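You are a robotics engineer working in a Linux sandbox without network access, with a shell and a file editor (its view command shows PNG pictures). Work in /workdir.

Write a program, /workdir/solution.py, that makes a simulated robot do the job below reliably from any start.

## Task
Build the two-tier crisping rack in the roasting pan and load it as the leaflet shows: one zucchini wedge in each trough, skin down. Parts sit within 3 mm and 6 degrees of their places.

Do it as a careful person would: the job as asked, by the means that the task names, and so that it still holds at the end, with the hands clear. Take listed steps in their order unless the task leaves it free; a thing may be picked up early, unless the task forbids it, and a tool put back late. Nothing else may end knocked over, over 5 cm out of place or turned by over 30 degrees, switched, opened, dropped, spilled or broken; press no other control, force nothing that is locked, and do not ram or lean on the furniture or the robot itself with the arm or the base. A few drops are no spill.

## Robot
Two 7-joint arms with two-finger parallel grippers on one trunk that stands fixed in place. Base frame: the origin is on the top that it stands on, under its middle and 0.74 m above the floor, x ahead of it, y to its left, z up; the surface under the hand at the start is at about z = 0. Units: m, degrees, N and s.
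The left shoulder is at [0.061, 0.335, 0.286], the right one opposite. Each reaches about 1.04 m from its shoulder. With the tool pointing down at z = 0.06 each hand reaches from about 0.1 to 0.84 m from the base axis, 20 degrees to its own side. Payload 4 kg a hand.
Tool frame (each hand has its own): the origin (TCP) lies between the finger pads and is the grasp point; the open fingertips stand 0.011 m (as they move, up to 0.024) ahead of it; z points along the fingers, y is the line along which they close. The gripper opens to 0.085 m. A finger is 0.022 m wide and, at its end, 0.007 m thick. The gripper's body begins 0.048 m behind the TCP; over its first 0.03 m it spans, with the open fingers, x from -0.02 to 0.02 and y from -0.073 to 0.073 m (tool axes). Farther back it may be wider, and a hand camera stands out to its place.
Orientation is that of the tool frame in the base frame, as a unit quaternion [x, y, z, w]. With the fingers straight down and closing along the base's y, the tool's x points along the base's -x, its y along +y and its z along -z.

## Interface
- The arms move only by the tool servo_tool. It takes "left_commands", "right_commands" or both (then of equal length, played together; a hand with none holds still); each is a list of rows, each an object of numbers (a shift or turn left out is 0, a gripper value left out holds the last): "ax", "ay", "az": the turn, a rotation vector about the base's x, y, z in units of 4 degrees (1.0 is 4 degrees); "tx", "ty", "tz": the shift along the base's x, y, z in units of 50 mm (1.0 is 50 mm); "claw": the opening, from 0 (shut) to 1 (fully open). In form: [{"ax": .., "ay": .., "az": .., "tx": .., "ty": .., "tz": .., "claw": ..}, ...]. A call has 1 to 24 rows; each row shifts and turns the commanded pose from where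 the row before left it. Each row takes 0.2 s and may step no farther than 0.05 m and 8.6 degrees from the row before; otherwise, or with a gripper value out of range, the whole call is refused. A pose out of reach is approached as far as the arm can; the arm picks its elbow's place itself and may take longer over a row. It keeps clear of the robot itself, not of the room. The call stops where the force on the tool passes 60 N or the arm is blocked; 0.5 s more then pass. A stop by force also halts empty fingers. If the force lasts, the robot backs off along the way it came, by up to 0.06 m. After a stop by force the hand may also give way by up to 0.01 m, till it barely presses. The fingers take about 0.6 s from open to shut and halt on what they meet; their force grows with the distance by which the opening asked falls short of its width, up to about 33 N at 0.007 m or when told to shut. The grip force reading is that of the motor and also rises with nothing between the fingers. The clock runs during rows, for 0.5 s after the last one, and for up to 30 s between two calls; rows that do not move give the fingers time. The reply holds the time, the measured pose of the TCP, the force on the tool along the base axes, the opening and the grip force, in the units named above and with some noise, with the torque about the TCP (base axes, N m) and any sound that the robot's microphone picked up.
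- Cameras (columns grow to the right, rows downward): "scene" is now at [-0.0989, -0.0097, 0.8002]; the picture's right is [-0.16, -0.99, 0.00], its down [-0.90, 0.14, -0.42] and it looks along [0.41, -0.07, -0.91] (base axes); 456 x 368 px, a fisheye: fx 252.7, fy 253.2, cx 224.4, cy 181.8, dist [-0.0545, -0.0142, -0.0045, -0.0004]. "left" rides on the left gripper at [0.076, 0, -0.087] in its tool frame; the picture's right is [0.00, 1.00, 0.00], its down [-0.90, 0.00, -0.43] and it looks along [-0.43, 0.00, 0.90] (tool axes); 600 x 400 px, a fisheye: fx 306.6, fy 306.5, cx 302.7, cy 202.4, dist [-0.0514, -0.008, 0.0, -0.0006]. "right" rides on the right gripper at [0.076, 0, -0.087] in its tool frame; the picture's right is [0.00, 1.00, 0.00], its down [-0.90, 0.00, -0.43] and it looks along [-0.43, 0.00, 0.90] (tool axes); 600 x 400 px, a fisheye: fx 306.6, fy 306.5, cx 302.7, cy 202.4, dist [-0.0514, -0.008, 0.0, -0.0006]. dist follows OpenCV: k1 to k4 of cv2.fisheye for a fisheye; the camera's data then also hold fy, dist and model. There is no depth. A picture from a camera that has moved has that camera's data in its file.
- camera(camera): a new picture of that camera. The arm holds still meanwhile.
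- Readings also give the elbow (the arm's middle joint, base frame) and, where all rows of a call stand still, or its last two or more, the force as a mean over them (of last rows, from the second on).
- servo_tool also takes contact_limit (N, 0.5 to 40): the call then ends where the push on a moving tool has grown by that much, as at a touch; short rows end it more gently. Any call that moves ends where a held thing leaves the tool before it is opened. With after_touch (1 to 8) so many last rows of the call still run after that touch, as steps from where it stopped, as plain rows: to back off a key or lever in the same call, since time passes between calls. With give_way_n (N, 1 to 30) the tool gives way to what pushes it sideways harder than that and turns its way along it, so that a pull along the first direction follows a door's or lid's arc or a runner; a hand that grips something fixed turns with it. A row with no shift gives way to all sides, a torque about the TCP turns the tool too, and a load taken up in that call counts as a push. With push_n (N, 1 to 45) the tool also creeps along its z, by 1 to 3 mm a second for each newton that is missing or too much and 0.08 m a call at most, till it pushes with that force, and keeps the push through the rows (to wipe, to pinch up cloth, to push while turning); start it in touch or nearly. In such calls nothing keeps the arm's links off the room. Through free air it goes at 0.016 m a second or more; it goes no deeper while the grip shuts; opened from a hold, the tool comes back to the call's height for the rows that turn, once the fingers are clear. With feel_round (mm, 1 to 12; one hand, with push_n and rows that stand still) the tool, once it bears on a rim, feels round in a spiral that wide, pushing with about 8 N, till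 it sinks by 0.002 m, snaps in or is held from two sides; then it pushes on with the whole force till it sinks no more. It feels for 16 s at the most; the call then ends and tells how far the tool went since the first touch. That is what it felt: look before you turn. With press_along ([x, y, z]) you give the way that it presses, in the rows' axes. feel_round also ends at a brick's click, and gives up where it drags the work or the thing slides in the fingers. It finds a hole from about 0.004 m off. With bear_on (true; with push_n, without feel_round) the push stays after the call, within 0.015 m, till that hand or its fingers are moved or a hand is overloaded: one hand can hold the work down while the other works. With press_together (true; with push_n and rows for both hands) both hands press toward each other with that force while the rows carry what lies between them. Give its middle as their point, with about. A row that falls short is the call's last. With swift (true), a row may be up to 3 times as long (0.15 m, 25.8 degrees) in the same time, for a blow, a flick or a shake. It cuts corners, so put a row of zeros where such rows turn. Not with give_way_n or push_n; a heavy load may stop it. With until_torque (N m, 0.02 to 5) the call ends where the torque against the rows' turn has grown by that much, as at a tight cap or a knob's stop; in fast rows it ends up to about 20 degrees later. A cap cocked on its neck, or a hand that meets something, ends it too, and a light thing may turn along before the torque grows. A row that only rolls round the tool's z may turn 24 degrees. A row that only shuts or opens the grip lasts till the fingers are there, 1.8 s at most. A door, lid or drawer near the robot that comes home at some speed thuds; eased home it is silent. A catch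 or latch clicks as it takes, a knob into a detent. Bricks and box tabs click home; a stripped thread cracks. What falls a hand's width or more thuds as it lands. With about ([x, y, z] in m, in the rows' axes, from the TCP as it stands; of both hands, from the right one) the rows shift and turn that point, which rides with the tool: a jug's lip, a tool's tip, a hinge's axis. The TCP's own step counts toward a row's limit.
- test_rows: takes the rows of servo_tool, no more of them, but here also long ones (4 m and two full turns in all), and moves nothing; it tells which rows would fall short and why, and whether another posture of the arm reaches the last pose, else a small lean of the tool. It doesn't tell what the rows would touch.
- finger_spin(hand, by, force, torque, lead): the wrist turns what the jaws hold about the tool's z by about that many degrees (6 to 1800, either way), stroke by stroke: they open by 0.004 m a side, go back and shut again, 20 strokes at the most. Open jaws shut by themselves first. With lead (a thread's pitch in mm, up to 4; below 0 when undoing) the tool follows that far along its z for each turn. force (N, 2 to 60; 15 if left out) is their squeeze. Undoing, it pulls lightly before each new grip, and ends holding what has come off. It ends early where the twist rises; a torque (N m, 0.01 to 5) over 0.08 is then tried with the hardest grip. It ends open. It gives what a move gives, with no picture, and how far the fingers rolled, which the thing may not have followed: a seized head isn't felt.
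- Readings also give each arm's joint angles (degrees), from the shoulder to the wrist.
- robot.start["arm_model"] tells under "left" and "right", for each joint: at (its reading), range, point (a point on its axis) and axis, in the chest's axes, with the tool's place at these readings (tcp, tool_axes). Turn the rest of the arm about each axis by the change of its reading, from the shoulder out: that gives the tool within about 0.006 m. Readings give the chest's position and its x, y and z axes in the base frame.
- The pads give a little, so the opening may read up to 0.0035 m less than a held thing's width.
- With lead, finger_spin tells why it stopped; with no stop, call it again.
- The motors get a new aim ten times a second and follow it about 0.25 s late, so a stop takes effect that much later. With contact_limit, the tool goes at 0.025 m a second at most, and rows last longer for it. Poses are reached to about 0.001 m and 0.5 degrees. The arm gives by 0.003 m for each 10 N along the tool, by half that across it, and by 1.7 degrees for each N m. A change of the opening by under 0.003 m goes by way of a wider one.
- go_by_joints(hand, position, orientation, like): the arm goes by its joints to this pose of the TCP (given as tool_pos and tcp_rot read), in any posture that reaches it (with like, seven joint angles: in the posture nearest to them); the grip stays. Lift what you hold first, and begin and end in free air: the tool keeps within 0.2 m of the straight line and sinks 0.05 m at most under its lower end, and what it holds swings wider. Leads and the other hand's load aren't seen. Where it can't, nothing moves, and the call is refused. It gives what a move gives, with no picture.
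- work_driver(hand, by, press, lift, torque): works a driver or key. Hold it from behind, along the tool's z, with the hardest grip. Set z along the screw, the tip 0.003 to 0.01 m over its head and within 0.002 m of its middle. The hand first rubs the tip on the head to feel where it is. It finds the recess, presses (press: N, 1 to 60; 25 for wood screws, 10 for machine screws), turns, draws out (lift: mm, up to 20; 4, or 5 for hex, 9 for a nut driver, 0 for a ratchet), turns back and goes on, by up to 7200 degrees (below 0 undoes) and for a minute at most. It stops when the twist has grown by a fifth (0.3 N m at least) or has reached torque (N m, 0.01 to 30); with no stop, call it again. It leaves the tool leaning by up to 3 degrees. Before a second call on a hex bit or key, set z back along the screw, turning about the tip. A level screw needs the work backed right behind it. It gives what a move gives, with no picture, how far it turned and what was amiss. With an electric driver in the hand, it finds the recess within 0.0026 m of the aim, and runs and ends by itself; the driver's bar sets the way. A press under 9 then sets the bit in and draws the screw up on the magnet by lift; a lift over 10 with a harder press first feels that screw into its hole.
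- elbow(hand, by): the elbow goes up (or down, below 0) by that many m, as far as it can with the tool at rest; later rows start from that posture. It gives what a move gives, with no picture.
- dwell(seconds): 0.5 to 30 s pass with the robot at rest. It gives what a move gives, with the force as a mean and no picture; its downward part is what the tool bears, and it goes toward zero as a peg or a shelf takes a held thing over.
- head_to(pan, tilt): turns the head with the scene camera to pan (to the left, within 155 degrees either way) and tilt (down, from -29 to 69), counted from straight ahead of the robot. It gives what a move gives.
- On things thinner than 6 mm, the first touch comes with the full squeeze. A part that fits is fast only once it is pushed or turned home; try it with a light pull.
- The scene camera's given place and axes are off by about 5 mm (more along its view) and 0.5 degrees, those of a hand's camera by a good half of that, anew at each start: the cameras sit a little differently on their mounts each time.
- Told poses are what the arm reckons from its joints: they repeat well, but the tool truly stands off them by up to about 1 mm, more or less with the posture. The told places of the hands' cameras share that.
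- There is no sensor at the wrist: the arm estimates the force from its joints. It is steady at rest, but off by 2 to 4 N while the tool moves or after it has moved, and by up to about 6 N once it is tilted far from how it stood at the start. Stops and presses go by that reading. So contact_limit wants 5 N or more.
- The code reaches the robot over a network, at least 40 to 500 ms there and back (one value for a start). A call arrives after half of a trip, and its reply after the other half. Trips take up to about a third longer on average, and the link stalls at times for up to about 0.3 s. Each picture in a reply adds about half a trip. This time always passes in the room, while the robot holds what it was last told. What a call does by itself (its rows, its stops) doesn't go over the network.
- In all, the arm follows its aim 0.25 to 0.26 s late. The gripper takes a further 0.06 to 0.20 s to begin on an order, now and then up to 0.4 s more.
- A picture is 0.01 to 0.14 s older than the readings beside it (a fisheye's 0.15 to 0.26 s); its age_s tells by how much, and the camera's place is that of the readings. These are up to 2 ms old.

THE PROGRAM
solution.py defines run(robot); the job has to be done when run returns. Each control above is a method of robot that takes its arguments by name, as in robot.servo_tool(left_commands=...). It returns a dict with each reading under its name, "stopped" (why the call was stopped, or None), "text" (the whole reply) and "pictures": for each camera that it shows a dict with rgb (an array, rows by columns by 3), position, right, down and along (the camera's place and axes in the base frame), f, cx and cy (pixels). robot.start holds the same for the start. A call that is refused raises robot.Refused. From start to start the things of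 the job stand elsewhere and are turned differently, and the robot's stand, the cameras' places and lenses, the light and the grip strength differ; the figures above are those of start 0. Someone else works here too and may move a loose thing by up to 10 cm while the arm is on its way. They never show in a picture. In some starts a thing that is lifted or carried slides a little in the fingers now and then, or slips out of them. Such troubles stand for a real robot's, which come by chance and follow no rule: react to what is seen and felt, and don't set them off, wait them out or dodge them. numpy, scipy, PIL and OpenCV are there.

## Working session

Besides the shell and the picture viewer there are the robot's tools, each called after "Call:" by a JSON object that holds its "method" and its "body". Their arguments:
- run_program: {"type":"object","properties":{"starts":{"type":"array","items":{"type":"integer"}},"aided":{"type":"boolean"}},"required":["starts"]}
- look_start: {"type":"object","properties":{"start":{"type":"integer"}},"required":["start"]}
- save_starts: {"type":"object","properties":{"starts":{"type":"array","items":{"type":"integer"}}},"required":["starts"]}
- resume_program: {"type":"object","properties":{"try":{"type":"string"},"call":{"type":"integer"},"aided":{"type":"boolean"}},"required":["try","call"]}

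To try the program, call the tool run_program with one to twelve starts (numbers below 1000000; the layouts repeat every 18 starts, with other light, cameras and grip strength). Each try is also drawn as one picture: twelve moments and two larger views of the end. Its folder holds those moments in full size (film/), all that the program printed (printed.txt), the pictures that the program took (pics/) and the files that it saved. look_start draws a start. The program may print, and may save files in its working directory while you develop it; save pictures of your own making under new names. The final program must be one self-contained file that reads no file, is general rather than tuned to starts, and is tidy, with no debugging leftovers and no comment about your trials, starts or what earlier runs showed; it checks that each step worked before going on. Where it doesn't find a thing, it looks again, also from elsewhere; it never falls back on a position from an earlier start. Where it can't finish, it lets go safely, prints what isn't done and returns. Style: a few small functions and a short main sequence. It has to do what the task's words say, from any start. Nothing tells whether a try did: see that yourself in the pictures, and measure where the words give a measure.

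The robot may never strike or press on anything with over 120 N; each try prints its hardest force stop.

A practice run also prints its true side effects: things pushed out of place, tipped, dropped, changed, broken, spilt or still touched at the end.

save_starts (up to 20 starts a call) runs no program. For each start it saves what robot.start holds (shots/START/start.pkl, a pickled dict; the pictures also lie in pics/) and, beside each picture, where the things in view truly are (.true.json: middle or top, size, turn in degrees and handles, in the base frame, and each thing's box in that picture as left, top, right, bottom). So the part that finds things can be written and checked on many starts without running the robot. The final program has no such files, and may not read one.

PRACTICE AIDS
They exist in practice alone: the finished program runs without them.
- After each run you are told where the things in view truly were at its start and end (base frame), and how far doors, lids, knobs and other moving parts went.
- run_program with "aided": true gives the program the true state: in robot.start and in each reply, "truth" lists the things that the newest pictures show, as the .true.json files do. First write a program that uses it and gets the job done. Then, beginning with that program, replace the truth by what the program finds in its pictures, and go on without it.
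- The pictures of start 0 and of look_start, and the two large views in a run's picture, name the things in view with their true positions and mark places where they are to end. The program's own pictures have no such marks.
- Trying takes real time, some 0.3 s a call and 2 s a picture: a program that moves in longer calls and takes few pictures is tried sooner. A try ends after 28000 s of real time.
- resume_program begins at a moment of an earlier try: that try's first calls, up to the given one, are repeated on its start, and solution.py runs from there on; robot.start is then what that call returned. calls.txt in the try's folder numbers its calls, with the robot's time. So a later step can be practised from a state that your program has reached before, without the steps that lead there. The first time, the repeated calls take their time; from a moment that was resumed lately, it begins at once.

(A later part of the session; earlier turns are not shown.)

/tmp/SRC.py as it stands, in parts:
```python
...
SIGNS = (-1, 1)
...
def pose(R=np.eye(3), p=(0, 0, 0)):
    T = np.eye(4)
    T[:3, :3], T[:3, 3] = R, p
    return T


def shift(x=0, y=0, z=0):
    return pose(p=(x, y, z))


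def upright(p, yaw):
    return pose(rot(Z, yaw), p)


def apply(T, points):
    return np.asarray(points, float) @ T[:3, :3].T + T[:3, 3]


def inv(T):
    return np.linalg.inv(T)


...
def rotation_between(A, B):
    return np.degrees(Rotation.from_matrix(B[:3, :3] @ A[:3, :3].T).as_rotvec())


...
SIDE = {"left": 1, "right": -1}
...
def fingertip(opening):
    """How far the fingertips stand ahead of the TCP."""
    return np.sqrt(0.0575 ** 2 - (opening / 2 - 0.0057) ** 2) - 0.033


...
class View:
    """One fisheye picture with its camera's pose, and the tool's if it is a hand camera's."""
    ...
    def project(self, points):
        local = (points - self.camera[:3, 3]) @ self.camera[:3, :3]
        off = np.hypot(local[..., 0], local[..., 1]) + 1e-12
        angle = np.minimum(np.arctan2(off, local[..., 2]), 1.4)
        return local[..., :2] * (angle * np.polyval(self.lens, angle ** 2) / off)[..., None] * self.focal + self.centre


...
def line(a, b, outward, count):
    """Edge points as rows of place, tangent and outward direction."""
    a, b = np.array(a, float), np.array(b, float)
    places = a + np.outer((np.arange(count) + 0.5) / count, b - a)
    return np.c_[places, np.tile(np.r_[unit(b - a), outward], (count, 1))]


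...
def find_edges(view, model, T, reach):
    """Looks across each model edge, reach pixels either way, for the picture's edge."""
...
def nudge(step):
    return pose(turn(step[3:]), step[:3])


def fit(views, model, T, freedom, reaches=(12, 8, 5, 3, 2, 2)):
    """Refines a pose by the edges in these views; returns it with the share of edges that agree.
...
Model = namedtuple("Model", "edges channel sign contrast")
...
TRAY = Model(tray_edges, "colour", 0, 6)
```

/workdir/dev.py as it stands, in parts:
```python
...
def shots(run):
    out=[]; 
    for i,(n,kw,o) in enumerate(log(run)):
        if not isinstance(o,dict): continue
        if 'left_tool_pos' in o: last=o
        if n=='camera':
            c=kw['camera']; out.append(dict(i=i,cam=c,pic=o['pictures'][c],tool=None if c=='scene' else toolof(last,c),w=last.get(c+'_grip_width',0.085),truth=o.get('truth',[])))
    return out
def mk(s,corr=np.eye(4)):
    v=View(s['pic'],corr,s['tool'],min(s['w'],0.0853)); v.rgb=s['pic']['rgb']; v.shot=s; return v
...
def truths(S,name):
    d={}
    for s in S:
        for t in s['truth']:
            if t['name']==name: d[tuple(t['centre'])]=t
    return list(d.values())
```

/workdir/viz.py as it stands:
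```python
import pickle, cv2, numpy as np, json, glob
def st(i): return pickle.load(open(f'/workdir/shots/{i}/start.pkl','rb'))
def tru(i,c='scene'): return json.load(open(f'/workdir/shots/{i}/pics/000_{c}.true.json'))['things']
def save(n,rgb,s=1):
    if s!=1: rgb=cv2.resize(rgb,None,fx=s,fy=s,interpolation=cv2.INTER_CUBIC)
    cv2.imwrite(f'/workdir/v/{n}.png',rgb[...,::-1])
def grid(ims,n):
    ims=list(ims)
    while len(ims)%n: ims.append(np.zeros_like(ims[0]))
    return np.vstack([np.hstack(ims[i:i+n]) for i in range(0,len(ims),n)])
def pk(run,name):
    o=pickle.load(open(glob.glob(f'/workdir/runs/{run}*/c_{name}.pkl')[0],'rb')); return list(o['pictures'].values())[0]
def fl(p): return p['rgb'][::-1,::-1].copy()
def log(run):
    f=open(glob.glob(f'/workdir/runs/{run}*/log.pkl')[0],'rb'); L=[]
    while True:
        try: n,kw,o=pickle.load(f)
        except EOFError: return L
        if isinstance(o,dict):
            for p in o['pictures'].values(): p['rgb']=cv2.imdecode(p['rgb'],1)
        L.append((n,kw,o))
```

Call:
{"method": "run_program", "body": {"starts": [40,44,46,47,52,53], "aided": true}}

```text
start 40: the program ran to its end; ended at 290 s after 130 calls; force stops 0; side effects: none; picture: runs/008_start40/film.png
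truly, at the start (base frame, m): roasting pan middle [0.31, 0.275, 0.012], turned -90.0 degrees; trough tray middle [0.28, -0.05, 0.036], turned -90.0 degrees; zucchini wedge middle [0.238, 0.483, 0.029], turned -101.0 degrees; zucchini wedge middle [0.23, 0.721, 0.015], turned -104.0 degrees; zucchini wedge middle [0.152, 0.565, 0.023], turned -75.0 degrees; zucchini wedge middle [0.145, 0.468, 0.015], turned -4.0 degrees; trough tray middle [0.418, -0.05, 0.036], turned -90.0 degrees; zucchini wedge middle [0.453, 0.682, 0.029], turned 113.0 degrees; zucchini wedge middle [0.356, 0.737, 0.023], turned -25.0 degrees; zucchini wedge middle [0.465, 0.391, 0.015], turned -15.0 degrees; zucchini wedge middle [0.359, 0.515, 0.028], turned 74.0 degrees; rack post middle [0.404, 0.228, 0.037], turned -7.0 degrees; rack post middle [0.104, -0.023, 0.037], turned -108.0 degrees; rack post middle [0.122, 0.081, 0.037], turned -21.0 degrees; rack post middle [0.181, 0.193, 0.037], turned 169.0 degrees; rack board middle [0.33, -0.05, 0.013], turned -90.0 degrees
truly, at the end (base frame, m): roasting pan middle [0.31, 0.275, 0.012], turned -90.0 degrees; trough tray middle [0.28, -0.05, 0.036], turned -90.0 degrees; zucchini wedge middle [0.238, 0.483, 0.029], turned -101.0 degrees; zucchini wedge middle [0.152, 0.565, 0.023], turned -75.0 degrees; zucchini wedge middle [0.145, 0.468, 0.015], turned -4.0 degrees; trough tray middle [0.424, -0.021, 0.036], turned -90.0 degrees; zucchini wedge middle [0.453, 0.682, 0.029], turned 113.0 degrees; zucchini wedge middle [0.356, 0.737, 0.023], turned -25.0 degrees; zucchini wedge middle [0.465, 0.391, 0.015], turned -15.0 degrees; zucchini wedge middle [0.359, 0.515, 0.028], turned 74.0 degrees; rack post middle [0.404, 0.228, 0.037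], turned -7.0 degrees; rack post middle [0.104, -0.023, 0.037], turned -108.0 degrees; rack post middle [0.122, 0.081, 0.037], turned -21.0 degrees; rack post middle [0.181, 0.193, 0.037], turned 169.0 degrees; red napkin middle [0.297, -0.318, 0.02], its own corners [[0.263, -0.262, 0.001], [0.216, -0.331, 0.003], [0.271, -0.399, 0.016], [0.409, -0.234, 0.024]], 24% lying open; draining platter middle [0.32, 0.575, 0.008], turned -90.0 degrees
mat [-0.2   -0.428] [0.728 0.988]
t 73.6
it found no way there; nothing moved

start 44: the program ran to its end; ended at 296 s after 130 calls; force stops 0; side effects: none; picture: runs/008_start44/film.png
truly, at the start (base frame, m): roasting pan middle [0.318, 0.272, 0.012], turned -93.0 degrees; trough tray middle [0.28, -0.05, 0.036], turned -90.0 degrees; zucchini wedge middle [0.299, 0.723, 0.015], turned 96.0 degrees; zucchini wedge middle [0.158, 0.584, 0.023], turned 77.0 degrees; zucchini wedge middle [0.168, 0.503, 0.025], turned 87.0 degrees; zucchini wedge middle [0.457, 0.387, 0.015], turned 151.0 degrees; trough tray middle [0.418, -0.05, 0.036], turned -90.0 degrees; zucchini wedge middle [0.199, 0.654, 0.029], turned 100.0 degrees; zucchini wedge middle [0.383, 0.599, 0.028], turned -94.0 degrees; zucchini wedge middle [0.482, 0.623, 0.015], turned 12.0 degrees; zucchini wedge middle [0.322, 0.521, 0.028], turned 48.0 degrees; rack post middle [0.134, 0.042, 0.037], turned 140.0 degrees; rack post middle [0.192, 0.067, 0.049], turned -76.0 degrees; rack post middle [0.101, -0.089, 0.037], turned -5.0 degrees; rack post middle [0.125, -0.011, 0.037], turned -115.0 degrees; orange t-shirt middle [0.282, 0.836, 0.032], its own corners (two of the hem, then the upper outer ends) [[0.361, 0.84, 0.001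], [0.289, 0.832, 0.001], [0.233, 0.934, 0.001], [0.337, 0.759, 0.001]], the middle of its top edge [0.198, 0.859, 0.005], 21% lying open
truly, at the end (base frame, m): roasting pan middle [0.318, 0.272, 0.012], turned -93.0 degrees; trough tray middle [0.28, -0.05, 0.036], turned -90.0 degrees; zucchini wedge middle [0.299, 0.723, 0.015], turned 96.0 degrees; zucchini wedge middle [0.158, 0.584, 0.023], turned 77.0 degrees; zucchini wedge middle [0.168, 0.503, 0.025], turned 87.0 degrees; zucchini wedge middle [0.457, 0.387, 0.015], turned 151.0 degrees; trough tray middle [0.418, -0.05, 0.036], turned -90.0 degrees; zucchini wedge middle [0.199, 0.654, 0.029], turned 100.0 degrees; zucchini wedge middle [0.383, 0.599, 0.028], turned -94.0 degrees; zucchini wedge middle [0.482, 0.623, 0.015], turned 12.0 degrees; zucchini wedge middle [0.322, 0.521, 0.028], turned 48.0 degrees; rack post middle [0.134, 0.042, 0.037], turned 140.0 degrees; rack post middle [0.192, 0.067, 0.049], turned -76.0 degrees; rack post middle [0.101, -0.089, 0.037], turned -5.0 degrees; rack post middle [0.125, -0.011, 0.037], turned -115.0 degrees; red napkin middle [0.297, -0.318, 0.02], its own corners [[0.263, -0.262, 0.001], [0.216, -0.331, 0.003], [0.271, -0.399, 0.016], [0.409, -0.234, 0.024]], 24% lying open
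mat [-0.2   -0.428] [0.764 0.992]
t 74.4
it found no way there; nothing moved

start 46: the program ran to its end; ended at 231 s after 130 calls; force stops 0; side effects: none; picture: runs/008_start46/film.png
truly, at the start (base frame, m): roasting pan middle [0.302, 0.285, 0.012], turned -90.0 degrees; trough tray middle [0.28, -0.05, 0.036], turned -90.0 degrees; zucchini wedge middle [0.185, 0.706, 0.025], turned -129.0 degrees; zucchini wedge middle [0.155, 0.585, 0.015], turned 159.0 degrees; zucchini wedge middle [0.257, 0.601, 0.028], turned 86.0 degrees; zucchini wedge middle [0.29, 0.514, 0.028], turned 71.0 degrees; trough tray middle [0.418, -0.05, 0.036], turned -90.0 degrees; zucchini wedge middle [0.419, 0.743, 0.015], turned -29.0 degrees; zucchini wedge middle [0.383, 0.599, 0.028], turned -94.0 degrees; zucchini wedge middle [0.446, 0.285, 0.015], turned 69.0 degrees; zucchini wedge middle [0.292, 0.751, 0.024], turned 178.0 degrees; rack post middle [0.095, -0.115, 0.037], turned -35.0 degrees; rack post middle [0.168, 0.132, 0.037], turned -171.0 degrees; rack post middle [0.103, -0.178, 0.037], turned -1.0 degrees; rack post middle [0.138, -0.176, 0.037], turned -155.0 degrees; rack board middle [0.33, -0.05, 0.013], turned -90.0 degrees
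truly, at the end (base frame, m): roasting pan middle [0.302, 0.285, 0.012], turned -90.0 degrees; trough tray middle [0.28, -0.05, 0.036], turned -90.0 degrees; zucchini wedge middle [0.185, 0.706, 0.025], turned -129.0 degrees; zucchini wedge middle [0.155, 0.585, 0.015], turned 159.0 degrees; zucchini wedge middle [0.257, 0.601, 0.028], turned 86.0 degrees; zucchini wedge middle [0.29, 0.514, 0.028], turned 71.0 degrees; trough tray middle [0.418, -0.05, 0.036], turned -90.0 degrees; zucchini wedge middle [0.419, 0.743, 0.015], turned -29.0 degrees; zucchini wedge middle [0.383, 0.599, 0.028], turned -94.0 degrees; zucchini wedge middle [0.446, 0.285, 0.015], turned 69.0 degrees; rack post middle [0.095, -0.115, 0.037], turned -35.0 degrees; rack post middle [0.168, 0.132, 0.037], turned -171.0 degrees; rack post middle [0.103, -0.178, 0.037], turned -1.0 degrees; rack post middle [0.138, -0.176, 0.037], turned -155.0 degrees; red napkin middle [0.297, -0.318, 0.02], its own corners [[0.263, -0.262, 0.001], [0.216, -0.331, 0.003], [0.271, -0.399, 0.016], [0.409, -0.234, 0.024]], 24% lying open; draining platter middle [0.32, 0.575, 0.008], turned -90.0 degrees
mat [-0.2  -0.42] [0.724 0.984]
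t 60.0
it found no way there; nothing moved

start 47: the program ran to its end; ended at 240 s after 133 calls; force stops 0; side effects: none; picture: runs/008_start47/film.png
truly, at the start (base frame, m): roasting pan middle [0.321, 0.224, 0.012], turned -83.0 degrees; trough tray middle [0.28, -0.1, 0.036], turned -90.0 degrees; zucchini wedge middle [0.154, 0.561, 0.015], turned -179.0 degrees; zucchini wedge middle [0.249, 0.687, 0.023], turned -40.0 degrees; zucchini wedge middle [0.131, 0.441, 0.015], turned -179.0 degrees; zucchini wedge middle [0.482, 0.565, 0.015], turned -179.0 degrees; trough tray middle [0.418, -0.1, 0.036], turned -90.0 degrees; zucchini wedge middle [0.384, 0.605, 0.028], turned -89.0 degrees; zucchini wedge middle [0.383, 0.549, 0.028], turned -94.0 degrees; zucchini wedge middle [0.378, 0.5, 0.028], turned -87.0 degrees; zucchini wedge middle [0.229, 0.507, 0.028], turned -158.0 degrees; rack post middle [0.096, -0.209, 0.037], turned -124.0 degrees; rack post middle [0.099, 0.181, 0.037], turned 39.0 degrees; rack post middle [0.122, -0.075, 0.037], turned 104.0 degrees; rack post middle [0.139, 0.074, 0.037], turned 155.0 degrees; rack board middle [0.33, -0.1, 0.013], turned -90.0 degrees
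truly, at the end (base frame, m): roasting pan middle [0.321, 0.224, 0.012], turned -83.0 degrees; trough tray middle [0.28, -0.1, 0.036], turned -90.0 degrees; zucchini wedge middle [0.154, 0.561, 0.015], turned -179.0 degrees; zucchini wedge middle [0.131, 0.441, 0.015], turned -179.0 degrees; zucchini wedge middle [0.482, 0.565, 0.015], turned -179.0 degrees; trough tray middle [0.418, -0.1, 0.036], turned -90.0 degrees; zucchini wedge middle [0.384, 0.605, 0.028], turned -89.0 degrees; zucchini wedge middle [0.383, 0.549, 0.028], turned -94.0 degrees; zucchini wedge middle [0.378, 0.5, 0.028], turned -87.0 degrees; zucchini wedge middle [0.229, 0.507, 0.028], turned -158.0 degrees; rack post middle [0.096, -0.209, 0.037], turned -124.0 degrees; rack post middle [0.099, 0.181, 0.037], turned 39.0 degrees; rack post middle [0.122, -0.075, 0.037], turned 104.0 degrees; rack post middle [0.139, 0.074, 0.037], turned 155.0 degrees; red napkin middle [0.298, -0.368, 0.02], its own corners [[0.263, -0.312, 0.001], [0.216, -0.381, 0.003], [0.271, -0.449, 0.016], [0.41, -0.284, 0.024]], 24% lying open; draining platter middle [0.32, 0.525, 0.008], turned -90.0 degrees
mat [-0.192 -0.468] [0.72  0.916]
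t 63.6
it found no way there; nothing moved

start 52: the program ran to its end; ended at 162 s after 81 calls; force stops 0; side effects: none; picture: runs/008_start52/film.png
truly, at the start (base frame, m): roasting pan middle [0.28, 0.12, 0.012], turned -91.0 degrees; trough tray middle [0.28, -0.2, 0.036], turned -90.0 degrees; zucchini wedge middle [0.461, 0.228, 0.015], turned -33.0 degrees; zucchini wedge middle [0.289, 0.386, 0.028], turned -173.0 degrees; zucchini wedge middle [0.172, 0.317, 0.025], turned -87.0 degrees; zucchini wedge middle [0.389, 0.593, 0.015], turned 151.0 degrees; trough tray middle [0.418, -0.2, 0.036], turned -90.0 degrees; zucchini wedge middle [0.434, 0.484, 0.029], turned -88.0 degrees; zucchini wedge middle [0.502, 0.405, 0.015], turned -40.0 degrees; zucchini wedge middle [0.378, 0.418, 0.028], turned 112.0 degrees; zucchini wedge middle [0.106, 0.214, 0.015], turned 35.0 degrees; rack post middle [0.108, -0.033, 0.037], turned 180.0 degrees; rack post middle [0.151, 0.119, 0.037], turned -63.0 degrees; rack post middle [0.117, -0.152, 0.037], turned 59.0 degrees; rack post middle [0.164, -0.18, 0.037], turned -50.0 degrees; leaflet middle [0.61, 0.125, 0.133], turned -90.0 degrees
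truly, at the end (base frame, m): roasting pan middle [0.28, 0.12, 0.012], turned -91.0 degrees; trough tray middle [0.28, -0.2, 0.036], turned -90.0 degrees; zucchini wedge middle [0.461, 0.228, 0.015], turned -33.0 degrees; zucchini wedge middle [0.289, 0.386, 0.028], turned -173.0 degrees; zucchini wedge middle [0.172, 0.317, 0.025], turned -87.0 degrees; zucchini wedge middle [0.389, 0.593, 0.015], turned 151.0 degrees; trough tray middle [0.418, -0.2, 0.036], turned -90.0 degrees; zucchini wedge middle [0.434, 0.484, 0.029], turned -88.0 degrees; zucchini wedge middle [0.502, 0.405, 0.015], turned -40.0 degrees; zucchini wedge middle [0.378, 0.418, 0.028], turned 112.0 degrees; zucchini wedge middle [0.106, 0.214, 0.015], turned 35.0 degrees; rack post middle [0.108, -0.033, 0.037], turned 180.0 degrees; rack post middle [0.151, 0.119, 0.037], turned -63.0 degrees; rack post middle [0.117, -0.152, 0.037], turned 59.0 degrees; rack post middle [0.164, -0.18, 0.037], turned -50.0 degrees; orange t-shirt middle [0.282, 0.686, 0.032], its own corners (two of the hem, then the upper outer ends) [[0.361, 0.69, 0.001], [0.289, 0.682, 0.001], [0.233, 0.784, 0.001], [0.336, 0.609, 0.001]], the middle of its top edge [0.198, 0.709, 0.005], 20% lying open
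mat [-0.2   -0.564] [0.756 0.852]
t 64.5

start 53: the program ran to its end; ended at 164 s after 84 calls; force stops 0; side effects: none; picture: runs/008_start53/film.png
truly, at the start (base frame, m): roasting pan middle [0.309, -0.133, 0.012], turned -91.0 degrees; trough tray middle [0.28, -0.45, 0.036], turned -90.0 degrees; zucchini wedge middle [0.178, 0.27, 0.026], turned 56.0 degrees; zucchini wedge middle [0.146, 0.17, 0.015], turned -140.0 degrees; zucchini wedge middle [0.103, -0.103, 0.015], turned -131.0 degrees; zucchini wedge middle [0.157, 0.079, 0.024], turned 100.0 degrees; trough tray middle [0.418, -0.45, 0.036], turned -90.0 degrees; zucchini wedge middle [0.34, 0.212, 0.028], turned -91.0 degrees; zucchini wedge middle [0.477, 0.199, 0.015], turned -9.0 degrees; zucchini wedge middle [0.442, -0.098, 0.015], turned -16.0 degrees; zucchini wedge middle [0.378, 0.096, 0.028], turned -93.0 degrees; rack post middle [0.476, -0.26, 0.037], turned -76.0 degrees; rack post middle [0.191, -0.516, 0.049], turned 30.0 degrees; rack post middle [0.149, -0.32, 0.037], turned -51.0 degrees; rack post middle [0.141, -0.589, 0.037], turned -67.0 degrees; leaflet middle [0.613, -0.119, 0.133], turned -91.0 degrees
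truly, at the end (base frame, m): roasting pan middle [0.309, -0.133, 0.012], turned -91.0 degrees; trough tray middle [0.28, -0.45, 0.036], turned -90.0 degrees; zucchini wedge middle [0.178, 0.27, 0.026], turned 56.0 degrees; zucchini wedge middle [0.146, 0.17, 0.015], turned -140.0 degrees; zucchini wedge middle [0.103, -0.103, 0.015], turned -131.0 degrees; zucchini wedge middle [0.157, 0.079, 0.024], turned 100.0 degrees; trough tray middle [0.418, -0.45, 0.036], turned -90.0 degrees; zucchini wedge middle [0.34, 0.212, 0.028], turned -91.0 degrees; zucchini wedge middle [0.477, 0.199, 0.015], turned -9.0 degrees; zucchini wedge middle [0.442, -0.098, 0.015], turned -16.0 degrees; zucchini wedge middle [0.378, 0.096, 0.028], turned -93.0 degrees; rack post middle [0.476, -0.26, 0.037], turned -76.0 degrees; rack post middle [0.191, -0.516, 0.049], turned 30.0 degrees; rack post middle [0.149, -0.32, 0.037], turned -51.0 degrees; rack post middle [0.141, -0.589, 0.037], turned -67.0 degrees; carrier cover middle [0.375, 0.73, 0.053], turned -90.0 degrees
mat [-0.2   -0.816] [0.744 0.584]
t 64.6
```

```bash
cd /workdir && python - <<'E'
from dev import *
L=log('008_start40')
prev=None
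for i,(n,kw,o) in enumerate(L):
    if not isinstance(o,dict): continue
    if 'left_tool_pos' in o: last=o
    tr=[t['centre'] for t in o.get('truth',[]) if t['name']=='trough tray' and t['centre'][0]>0.35]
    if tr and tr!=prev: print(i,n,tr,last['t'],last['left_tool_pos'],last['right_tool_pos']); prev=tr
for i,(n,kw,o) in enumerate(L[30:60]):
    if isinstance(o,dict) and n=='go_by_joints': print(i+30,kw['hand'],o['t'],o[kw['hand']+'_tool_pos'],np.round(o[kw['hand']+'_joint angles']),np.round(kw['like']))
for r in ['007_start38','007_start41']:
  t=0
  for i,(n,kw,o) in enumerate(log(r)):
    if isinstance(o,dict) and 't' in o:
        if n=='go_by_joints': print(r,kw['hand'],round(o['t']-t,1),o[kw['hand']+'_tool_pos'],np.round(prevq[kw['hand']]),np.round(o[kw['hand']+'_joint angles']))
        t=o['t']; prevq={h:o[h+'_joint angles'] for h in SIDE}
E
```

```text
0 start [[0.418, -0.05, 0.036]] 0.0 [0.1712, 0.662, 0.3515] [0.3715, 0.0587, 0.328]
53 go_by_joints [[0.424, -0.021, 0.036]] 127.7 [0.3671, -0.0499, 0.1389] [0.2699, -0.2581, 0.3299]
30 right 73.6 [0.2699, -0.2582, 0.3301] [ 20. -12.   2. 113.   0.  79. -19.] [ 19. -12.   0. 113.  -0.  79. -19.]
31 left 79.7 [0.4176, -0.0507, 0.1298] [ 46.  38.  -1.  86.   1.  56. -47.] [ 47.  38.   0.  86.   0.  56. -47.]
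34 left 83.5 [0.4176, -0.0496, 0.2004] [ 46.  34.  -1.  80.   1.  66. -47.] [ 47.  34.   0.  80.   0.  66. -47.]
37 left 90.3 [0.4178, -0.0496, 0.15] [  47.   37.    1.   84.   -1.   59. -116.] [  47.   37.    0.   84.    0.   59. -117.]
40 left 95.2 [0.4318, -0.0111, 0.1426] [ 31.  34.   0.  96. -26.  49. -83.] [ 31.  34.   0.  96. -26.  49. -83.]
44 left 104.4 [0.4182, -0.0496, 0.15] [45. 37. -2. 84.  1. 59. 23.] [47. 37.  0. 84.  0. 59. 23.]
47 left 109.4 [0.4322, -0.0879, 0.1418] [51. 58. -0. 47.  6. 95. 18.] [52. 58.  0. 47.  6. 95. 18.]
50 left 116.3 [0.3973, 0.0057, 0.1565] [ 32.  21.  -2. 119. -36.  23.  67.] [ 35.  21.   0. 119. -37.  24.  68.]
53 left 127.7 [0.3671, -0.0499, 0.1389] [ 66.  30.   2. 108.  37.  37. -94.] [ 65.  30.   0. 108.  39.  38. -95.]
56 left 139.9 [0.4181, -0.0497, 0.1504] [46. 37. -2. 84.  1. 59. 82.] [47. 37.  0. 84.  0. 59. 83.]
59 left 148.7 [0.42, 0.1506, 0.3004] [ 27.  14.   1.  92.  -0.  74. -26.] [ 27.  14.   0.  92.   0.  74. -27.]
007_start38 right 11.1 [0.2699, -0.5996, 0.3297] [  29.   16.   65.   84.  -14.   90. -144.] [-50.   5.   2.  98.  -0.  78.  52.]
007_start38 left 5.0 [0.2696, 0.6, 0.3301] [ 35.  32. -12.  52.   6.  97. 135.] [-50.   4.   3.  98.  -0.  78.  53.]
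007_start38 left 6.2 [0.3, 0.8881, 0.2502] [-50.   4.   3.  98.  -0.  78.  53.] [-67.  44.  -2.  50.   1.  85. 156.]
007_start38 left 3.3 [0.3003, 0.6576, 0.2505] [-67.  44.  -2.  50.   1.  85. 156.] [-55.  17.  -2.  98.   1.  66. 143.]
007_start38 left 2.8 [0.3002, 0.428, 0.2504] [-55.  17.  -2.  98.   1.  66. 143.] [-30.  -2.  -8. 120.  -0.  62. 113.]
007_start38 left 3.8 [0.2999, 0.1982, 0.2497] [-30.  -2.  -8. 120.  -0.  62. 113.] [ -4.   0. -33. 118.   0.  62.  62.]
007_start38 left 3.9 [0.3002, -0.0311, 0.2497] [ -4.   0. -32. 118.   0.  62.  62.] [54. 20. -3. 93.  1. 67. 33.]
007_start38 left 5.9 [0.2699, 0.6002, 0.3298] [54. 20. -3. 93.  1. 67. 33.] [-46.   5.   7.  98.  -1.  78.  54.]
007_start38 right 5.8 [0.2998, -0.7205, 0.2497] [-50.   5.   2.  98.  -0.  78.  52.] [-60.  23.  -2.  88.   1.  69. 148.]
007_start38 right 2.5 [0.3001, -0.4898, 0.25] [-60.  23.  -2.  88.   1.  69. 148.] [-35.   1.  -2. 116.   0.  62. 124.]
007_start38 right 3.7 [0.3003, -0.2607, 0.2502] [-35.   2.  -1. 116.   0.  62. 124.] [  8.  -4.  -8. 121.  -0.  62.  75.]
007_start38 right 3.0 [0.3001, -0.031, 0.2498] [  8.  -4.  -8. 121.  -0.  62.  75.] [ 48.  14.  -4. 102.   1.  65.  38.]
007_start38 right 5.8 [0.2692, -0.6004, 0.3301] [ 48.  14.  -4. 102.   1.  65.  38.] [-53.   5.  -0.  97.  -0.  78.  53.]
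007_start41 left 7.1 [0.2699, 0.5998, 0.3301] [-22.  23. -47.  84.  17.  81. 154.] [-53.   5.  -0.  97.  -0.  78.  52.]
007_start41 right 5.9 [0.2694, -0.5541, 0.3296] [ 16.   9. -24.  82.   4.  90. 141.] [-32.  -0.  16. 103.   0.  78.  47.]
007_start41 left 4.7 [0.3002, 0.4802, 0.2501] [-52.   5.  -0.  97.   0.  78.  52.] [-43.   1. -11. 117.   0.  62. 122.]
007_start41 left 3.9 [0.3003, 0.3361, 0.25] [-43.   1. -11. 117.   0.  62. 122.] [ -3.  -5.  -1. 123.   0.  62.  92.]
007_start41 left 3.5 [0.2995, 0.1929, 0.2497] [ -3.  -5.  -1. 123.   0.  62.  92.] [ 12.   0. -18. 118.   0.  62.  60.]
007_start41 left 3.6 [0.2997, 0.0499, 0.2499] [ 12.   0. -18. 118.   0.  62.  60.] [ 46.  12.  -4. 104.   1.  64.  40.]
007_start41 left 6.3 [0.2694, 0.6003, 0.3297] [ 46.  12.  -4. 104.   1.  64.  40.] [-51.   5.   2.  98.  -0.  78.  53.]
007_start41 right 5.4 [0.3, -0.524, 0.2498] [-31.  -0.  16. 103.   0.  78.  47.] [-39.   4.   0. 114.   0.  62. 129.]
007_start41 right 3.4 [0.2997, -0.3803, 0.2506] [-39.   4.   0. 114.   0.  62. 129.] [-13.  -5.  -1. 122.   0.  62. 102.]
007_start41 right 3.6 [0.3002, -0.237, 0.2501] [-13.  -4.  -1. 122.   0.  62. 102.] [ 10.  -2. -10. 120.  -0.  62.  70.]
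007_start41 right 3.4 [0.2998, -0.0936, 0.2496] [ 10.  -2. -10. 120.  -0.  62.  70.] [ 42.   8.  -3. 109.   0.  63.  45.]
007_start41 right 2.8 [0.3, 0.0503, 0.2492] [ 42.   8.  -3. 109.   0.  63.  46.] [56. 22. -2. 90.  0. 68. 32.]
007_start41 right 6.6 [0.27, -0.5538, 0.3297] [56. 22. -2. 90.  0. 68. 32.] [-36.  -0.  11. 102.   0.  78.  47.]
```

```bash
cd /workdir && cat > t5.py <<'E'
from dev import *
from scipy.optimize import least_squares
def camof(p):
    return pose(Rotation.from_matrix(np.array([p[k] for k in ("right","down","along")]).T).as_matrix(),p['position'])
def ba(S,h,variant,T0):
    V=[mk(s) for s in S]
    M0=np.mean([inv(s['tool'])@camof(s['pic']) for s in S],0); M0[:3,:3]=Rotation.from_matrix(M0[:3,:3]).as_matrix()
    if variant=='a': base=[camof(s['pic'])@inv(M0) for s in S]
    elif variant=='b': base=[s['tool'] for s in S]
    else: base=[pose((camof(s['pic'])@inv(M0))[:3,:3],s['tool'][:3,3]) for s in S]
    x=np.zeros(12)
    for reach in (8,6,4,3,2,2):
        D=[]
        for v,B in zip(V,base):
            v.camera=B@M0@nudge(x[:6]); T=T0@nudge(x[6:])
            f=find_edges(v,TRAY,T,reach)
            if f is not None: D.append((v,B,f[0],f[1],(v.project(apply(T,f[0]))*f[1]).sum(1)+f[2],f[3]))
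        def res(x):
            o=[];T=T0@nudge(x[6:])
            for v,B,P,n,t,w in D:
                v.camera=B@M0@nudge(x[:6]); o.append(w*((v.project(apply(T,P))*n).sum(1)-t))
            return np.concatenate(o+[x/0.01])
        x=least_squares(res,x,loss='cauchy',f_scale=reach/4,x_scale=1e-3).x
    r=res(x); return M0,M0@nudge(x[:6]),T0@nudge(x[6:]),np.median(abs(r)),V
if __name__=='__main__':
  out={}
  for r in ['008_start44','008_start46','008_start47','008_start52','008_start53']:
    S=shots(r)
    tr=[t for t in truths(S,'trough tray') if t['centre'][0]>0.35][0]; T0=upright(np.array(tr['centre'])-[0,0,0.024],0)
    for h in SIDE:
        Sh=[s for s in S if s['cam']==h and s['tool'][2,3]<0.21 and s['tool'][0,3]>0.33]
        if len(Sh)<5: continue
        for var in 'abc':
            M0,M,T,m,V=ba(Sh,h,var,T0)
            print(r,h,var,len(Sh),'res %.3f'%m,(M[:3,3]*1000).round(2),rotation_between(M0,M).round(2),'tray',((T-T0)[:3,3]*1000).round(2),rotation_between(T0,T).round(2))
            out[r,h,var]=(M0,M)
  pickle.dump(out,open('cal.pkl','wb'))
E
python t5.py
```

```text
008_start44 left a 9 res 0.304 [ 77.14  -0.07 -91.33] [-0.12 -0.19 -0.1 ] tray [-0.68  0.64 -0.07] [ 0.03 -0.01 -0.07]
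008_start44 left b 9 res 0.291 [ 77.74  -0.01 -90.42] [-0.24 -0.21  0.22] tray [ 0.18 -0.06 -0.89] [-0.01 -0.01 -0.4 ]
008_start44 left c 9 res 0.284 [ 77.61  -0.02 -90.39] [-0.19 -0.19  0.07] tray [ 0.12 -0.01 -0.96] [ 0.02 -0.03 -0.25]
008_start44 right a 10 res 0.272 [ 81.11  -1.82 -92.73] [ 0.05  0.02 -0.18] tray [-0.63  0.05 -0.4 ] [-0.01  0.    0.01]
008_start44 right b 10 res 0.289 [ 81.41  -1.7  -93.04] [-0.02 -0.01  0.02] tray [-0.28 -0.23  0.  ] [-0.12  0.01 -0.18]
008_start44 right c 10 res 0.275 [ 81.22  -1.77 -93.32] [-0.01  0.03 -0.04] tray [-0.34 -0.14  0.26] [-0.05 -0.02 -0.12]
008_start46 left a 9 res 0.320 [ 80.48   1.73 -87.7 ] [-0.03  0.02  0.58] tray [ 2.52 -0.11  0.39] [-0.01 -0.18 -0.44]
008_start46 left b 9 res 0.332 [ 80.12   1.39 -86.79] [ 0.07 -0.   -0.05] tray [ 1.58  0.09 -0.54] [ 0.01 -0.17  0.18]
008_start46 left c 9 res 0.322 [ 80.15   1.43 -86.92] [0.   0.   0.22] tray [ 1.68  0.18 -0.37] [ 0.01 -0.23 -0.09]
008_start46 right a 10 res 0.317 [ 78.29   0.93 -90.74] [-0.09  0.06  0.08] tray [ 0.46  0.05 -0.46] [ 0.01 -0.11 -0.48]
008_start46 right b 10 res 0.291 [ 78.49   0.25 -90.92] [-0.07  0.01 -0.43] tray [ 0.36  0.14 -0.18] [ 0.01 -0.01  0.03]
008_start46 right c 10 res 0.300 [ 78.07   0.64 -91.16] [-0.05  0.1  -0.21] tray [ 0.25  0.1  -0.1 ] [ 0.04 -0.05 -0.2 ]
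008_start47 left a 9 res 0.303 [ 77.13   0.27 -85.99] [-0.2  -0.13  0.08] tray [-0.15 -1.38  0.56] [-0.14 -0.18 -0.19]
008_start47 left b 9 res 0.306 [ 77.41  -0.58 -85.35] [-0.19 -0.26 -0.09] tray [-0.12  0.02  0.07] [ 0.06 -0.08 -0.05]
008_start47 left c 9 res 0.300 [ 77.46  -0.74 -85.2 ] [-0.24 -0.24 -0.14] tray [ 0.04 -0.31 -0.09] [-0.1  -0.14  0.  ]
008_start47 right a 10 res 0.333 [ 77.6   -0.62 -84.04] [-0.06  0.06 -0.25] tray [ 0.89 -0.27 -1.8 ] [-0.12 -0.19  0.59]
008_start47 right b 10 res 0.335 [ 77.42  -0.56 -84.64] [-0.03  0.11 -0.02] tray [ 0.69  0.42 -1.35] [ 0.05 -0.16  0.35]
008_start47 right c 10 res 0.325 [ 77.66  -0.68 -84.35] [-0.09  0.06 -0.06] tray [ 0.84  0.11 -1.51] [-0.09 -0.24  0.39]
008_start52 right a 10 res 0.291 [ 78.16  -0.61 -87.96] [-0.34 -0.11 -0.  ] tray [-0.7  -0.01 -0.35] [-0.08 -0.03 -0.34]
008_start52 right b 10 res 0.293 [ 78.5   -0.25 -88.38] [-0.28 -0.16 -0.04] tray [-0.44 -0.18  0.22] [-0.03 -0.01 -0.3 ]
008_start52 right c 10 res 0.307 [ 78.41  -0.12 -88.41] [-0.23 -0.14 -0.06] tray [-0.46 -0.11  0.22] [-0.03 -0.02 -0.26]
008_start53 right a 10 res 0.304 [ 70.98  -1.33 -84.42] [-0.15  0.15 -0.09] tray [-0.25  0.12 -0.86] [-0.09  0.07  0.27]
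008_start53 right b 10 res 0.290 [ 71.51  -1.76 -84.84] [-0.23  0.06 -0.22] tray [ 0.09 -0.04 -0.21] [-0.03  0.09  0.37]
008_start53 right c 10 res 0.285 [ 71.48  -1.61 -84.77] [-0.2   0.05 -0.23] tray [-0.03 -0.11 -0.3 ] [-0.07  0.11  0.39]
```

```bash
cd /workdir && cat > t6.py <<'E'
from dev import *
from scipy.optimize import least_squares
cal=pickle.load(open('cal.pkl','rb'))
def pe(P,w=0.0852,o=np.zeros(3)):
    e=[]; tip=fingertip(w)+P[2]; y=w/2+P[1]; a=0.011+P[0]
    for s in SIGNS:
        e+=[line((-a,s*y,tip-0.029),(-a,s*y,tip-0.004),-s*Y,16),
            line((-0.007,s*y,tip),(0.007,s*y,tip),-s*Y,10),
            line((0.011+P[3],s*(y+0.001),tip),(0.011+P[3],s*(y+0.0055),tip),Z,6),
            line((a,s*(y+0.0065+P[4]),tip-0.008),(a,s*(y+0.0065+P[4]),tip-0.004),s*Y,4)]
    e=np.vstack(e); e[:,:3]-=o; return e
data=[]
for (r,h,var),(M0,M) in cal.items():
    if var!='c': continue
    S=[s for s in shots(r) if s['cam']==h]
    for s in S[-6:]:
        if s['w']<0.02: continue
        v=mk(s); v.clear[:]=1; v.camera=M; v.grey=v.colour.mean(2); data.append((v,s['w']))
P=np.array([0,0,0,-0.002,0])
for reach in (6,4,3,2):
    D=[]
    for v,w in data:
        f=find_edges(v,Model(lambda eye:pe(P,w),'grey',1,5),np.eye(4),reach); D.append((f[1],(v.project(f[0])*f[1]).sum(1)+f[2],f[3]))
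    res=lambda P:np.concatenate([wt*((v.project(pe(P,w)[:,:3])*n).sum(1)-t) for (v,w),(n,t,wt) in zip(data,D)])
    P=least_squares(res,P,loss='cauchy',x_scale=1e-3).x; print(P*1000,np.median(abs(res(P))))
print('tip',fingertip(0.0852))
r=res(P).reshape(len(data),2,36)
for (v,w),q in zip(data,r): print(w,[[round(np.median(k[a:b]),1) for a,b in((0,16),(16,26),(26,32),(32,36))] for k in q]) if w>0.08 else 0
np.save('P.npy',P)
for (r,h,var),(M0,M) in cal.items():
    if var!='c': continue
    S=[s for s in shots(r) if s['cam']==h and s['tool'][2,3]>0.24]
    p=dict(S[0]['pic']); p['rgb']=np.max([q['pic']['rgb'] for q in S],axis=0)
    v=View(p); v.camera=M0.copy(); v.grey=v.colour.mean(2); v.dark=np.minimum(v.grey,90); o=M0[:3,3]
    T,sh=fit([v],Model(lambda eye:pe(P,0.0852,o),'dark',1,3),shift(*o),[0.004]*3+[0.3]*3,(20,14,10,6,4))
    T,sh=fit([v],Model(lambda eye:pe(P,0.0852,o),'grey',1,3),T,[0.004]*3+[0.2]*3,(3,2,2))
    M1=shift(*o)@inv(T)@M0
    print(r,h,len(S),round(sh,2),((M1-M)[:3,3]*1000).round(2),rotation_between(M,M1).round(2),'at tcp',(apply(M1@inv(M),[0,0,0.02])*1000-[0,0,20]).round(2),'at 0.12',(apply(M1@inv(M),[0,0,0.12])*1000-[0,0,120]).round(2))
E
python t6.py | sed 's/np.float64//g'
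```

```text
[-0.051   0.1396  0.1879 -2.3339 -0.0578] 0.2505254383636668
[-0.0977  0.123   0.136  -2.2987 -0.0188] 0.22900075646390405
[-0.1224  0.113   0.1095 -2.2811  0.0045] 0.21453377074064406
[-0.1295  0.1133  0.1124 -2.2921  0.0087] 0.20029617375149655
tip 0.011098072520236077
0.0852 [[(0.0), (-0.2), (-0.5), (-0.1)], [(-0.1), (0.1), (0.4), (-0.2)]]
0.0852 [[(0.0), (1.0), (1.5), (0.2)], [(-0.1), (0.8), (2.0), (0.4)]]
0.0853 [[(0.0), (-0.4), (-1.0), (-0.4)], [(-0.5), (-0.5), (-0.4), (0.1)]]
0.0853 [[(0.0), (-0.5), (-0.0), (0.5)], [(-0.1), (0.1), (0.6), (-0.1)]]
0.0852 [[(0.0), (-0.1), (0.4), (-0.0)], [(0.3), (0.5), (0.5), (-0.6)]]
0.0848 [[(0.0), (-1.3), (-1.1), (0.1)], [(0.2), (-1.3), (-2.1), (-0.4)]]
0.0853 [[(0.0), (0.4), (0.6), (-0.1)], [(0.0), (0.9), (1.7), (-0.2)]]
0.0851 [[(0.0), (0.2), (1.2), (0.3)], [(0.8), (0.5), (-0.2), (-0.8)]]
008_start44 left 6 1.0 [-0.31  0.05 -0.23] [ 0.1   0.19 -0.07] at tcp [ 0.05 -0.04  0.02] at 0.12 [ 0.37 -0.21  0.02]
008_start44 right 2 0.77 [0.08 0.22 0.93] [ 0.11 -0.01 -0.04] at tcp [0.07 0.06 0.92] at 0.12 [ 0.05 -0.13  0.92]
008_start46 left 6 1.0 [-0.17 -0.33 -0.41] [ 0.03  0.08 -0.27] at tcp [-0.02  0.   -0.29] at 0.12 [ 0.12 -0.04 -0.29]
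008_start46 right 2 0.78 [ 0.32  0.24 -0.04] [ 0.11 -0.08  0.08] at tcp [ 0.16 -0.09 -0.15] at 0.12 [ 0.01 -0.29 -0.15]
008_start47 left 6 1.0 [-0.49  0.48 -0.21] [0.21 0.32 0.15] at tcp [ 0.09 -0.11  0.22] at 0.12 [ 0.65 -0.48  0.22]
008_start47 right 3 0.89 [ 0.23  0.23 -1.48] [-0.01 -0.02  0.19] at tcp [ 0.2  -0.01 -1.5 ] at 0.12 [ 0.18  0.01 -1.5 ]
008_start52 right 3 0.88 [-0.23  0.34  0.31] [0.17 0.18 0.05] at tcp [ 0.1  -0.05  0.55] at 0.12 [ 0.41 -0.35  0.55]
008_start53 right 5 1.0 [0.14 0.45 0.11] [ 0.05 -0.04  0.37] at tcp [ 0.07 -0.09  0.07] at 0.12 [ 0.01 -0.17  0.07]
```

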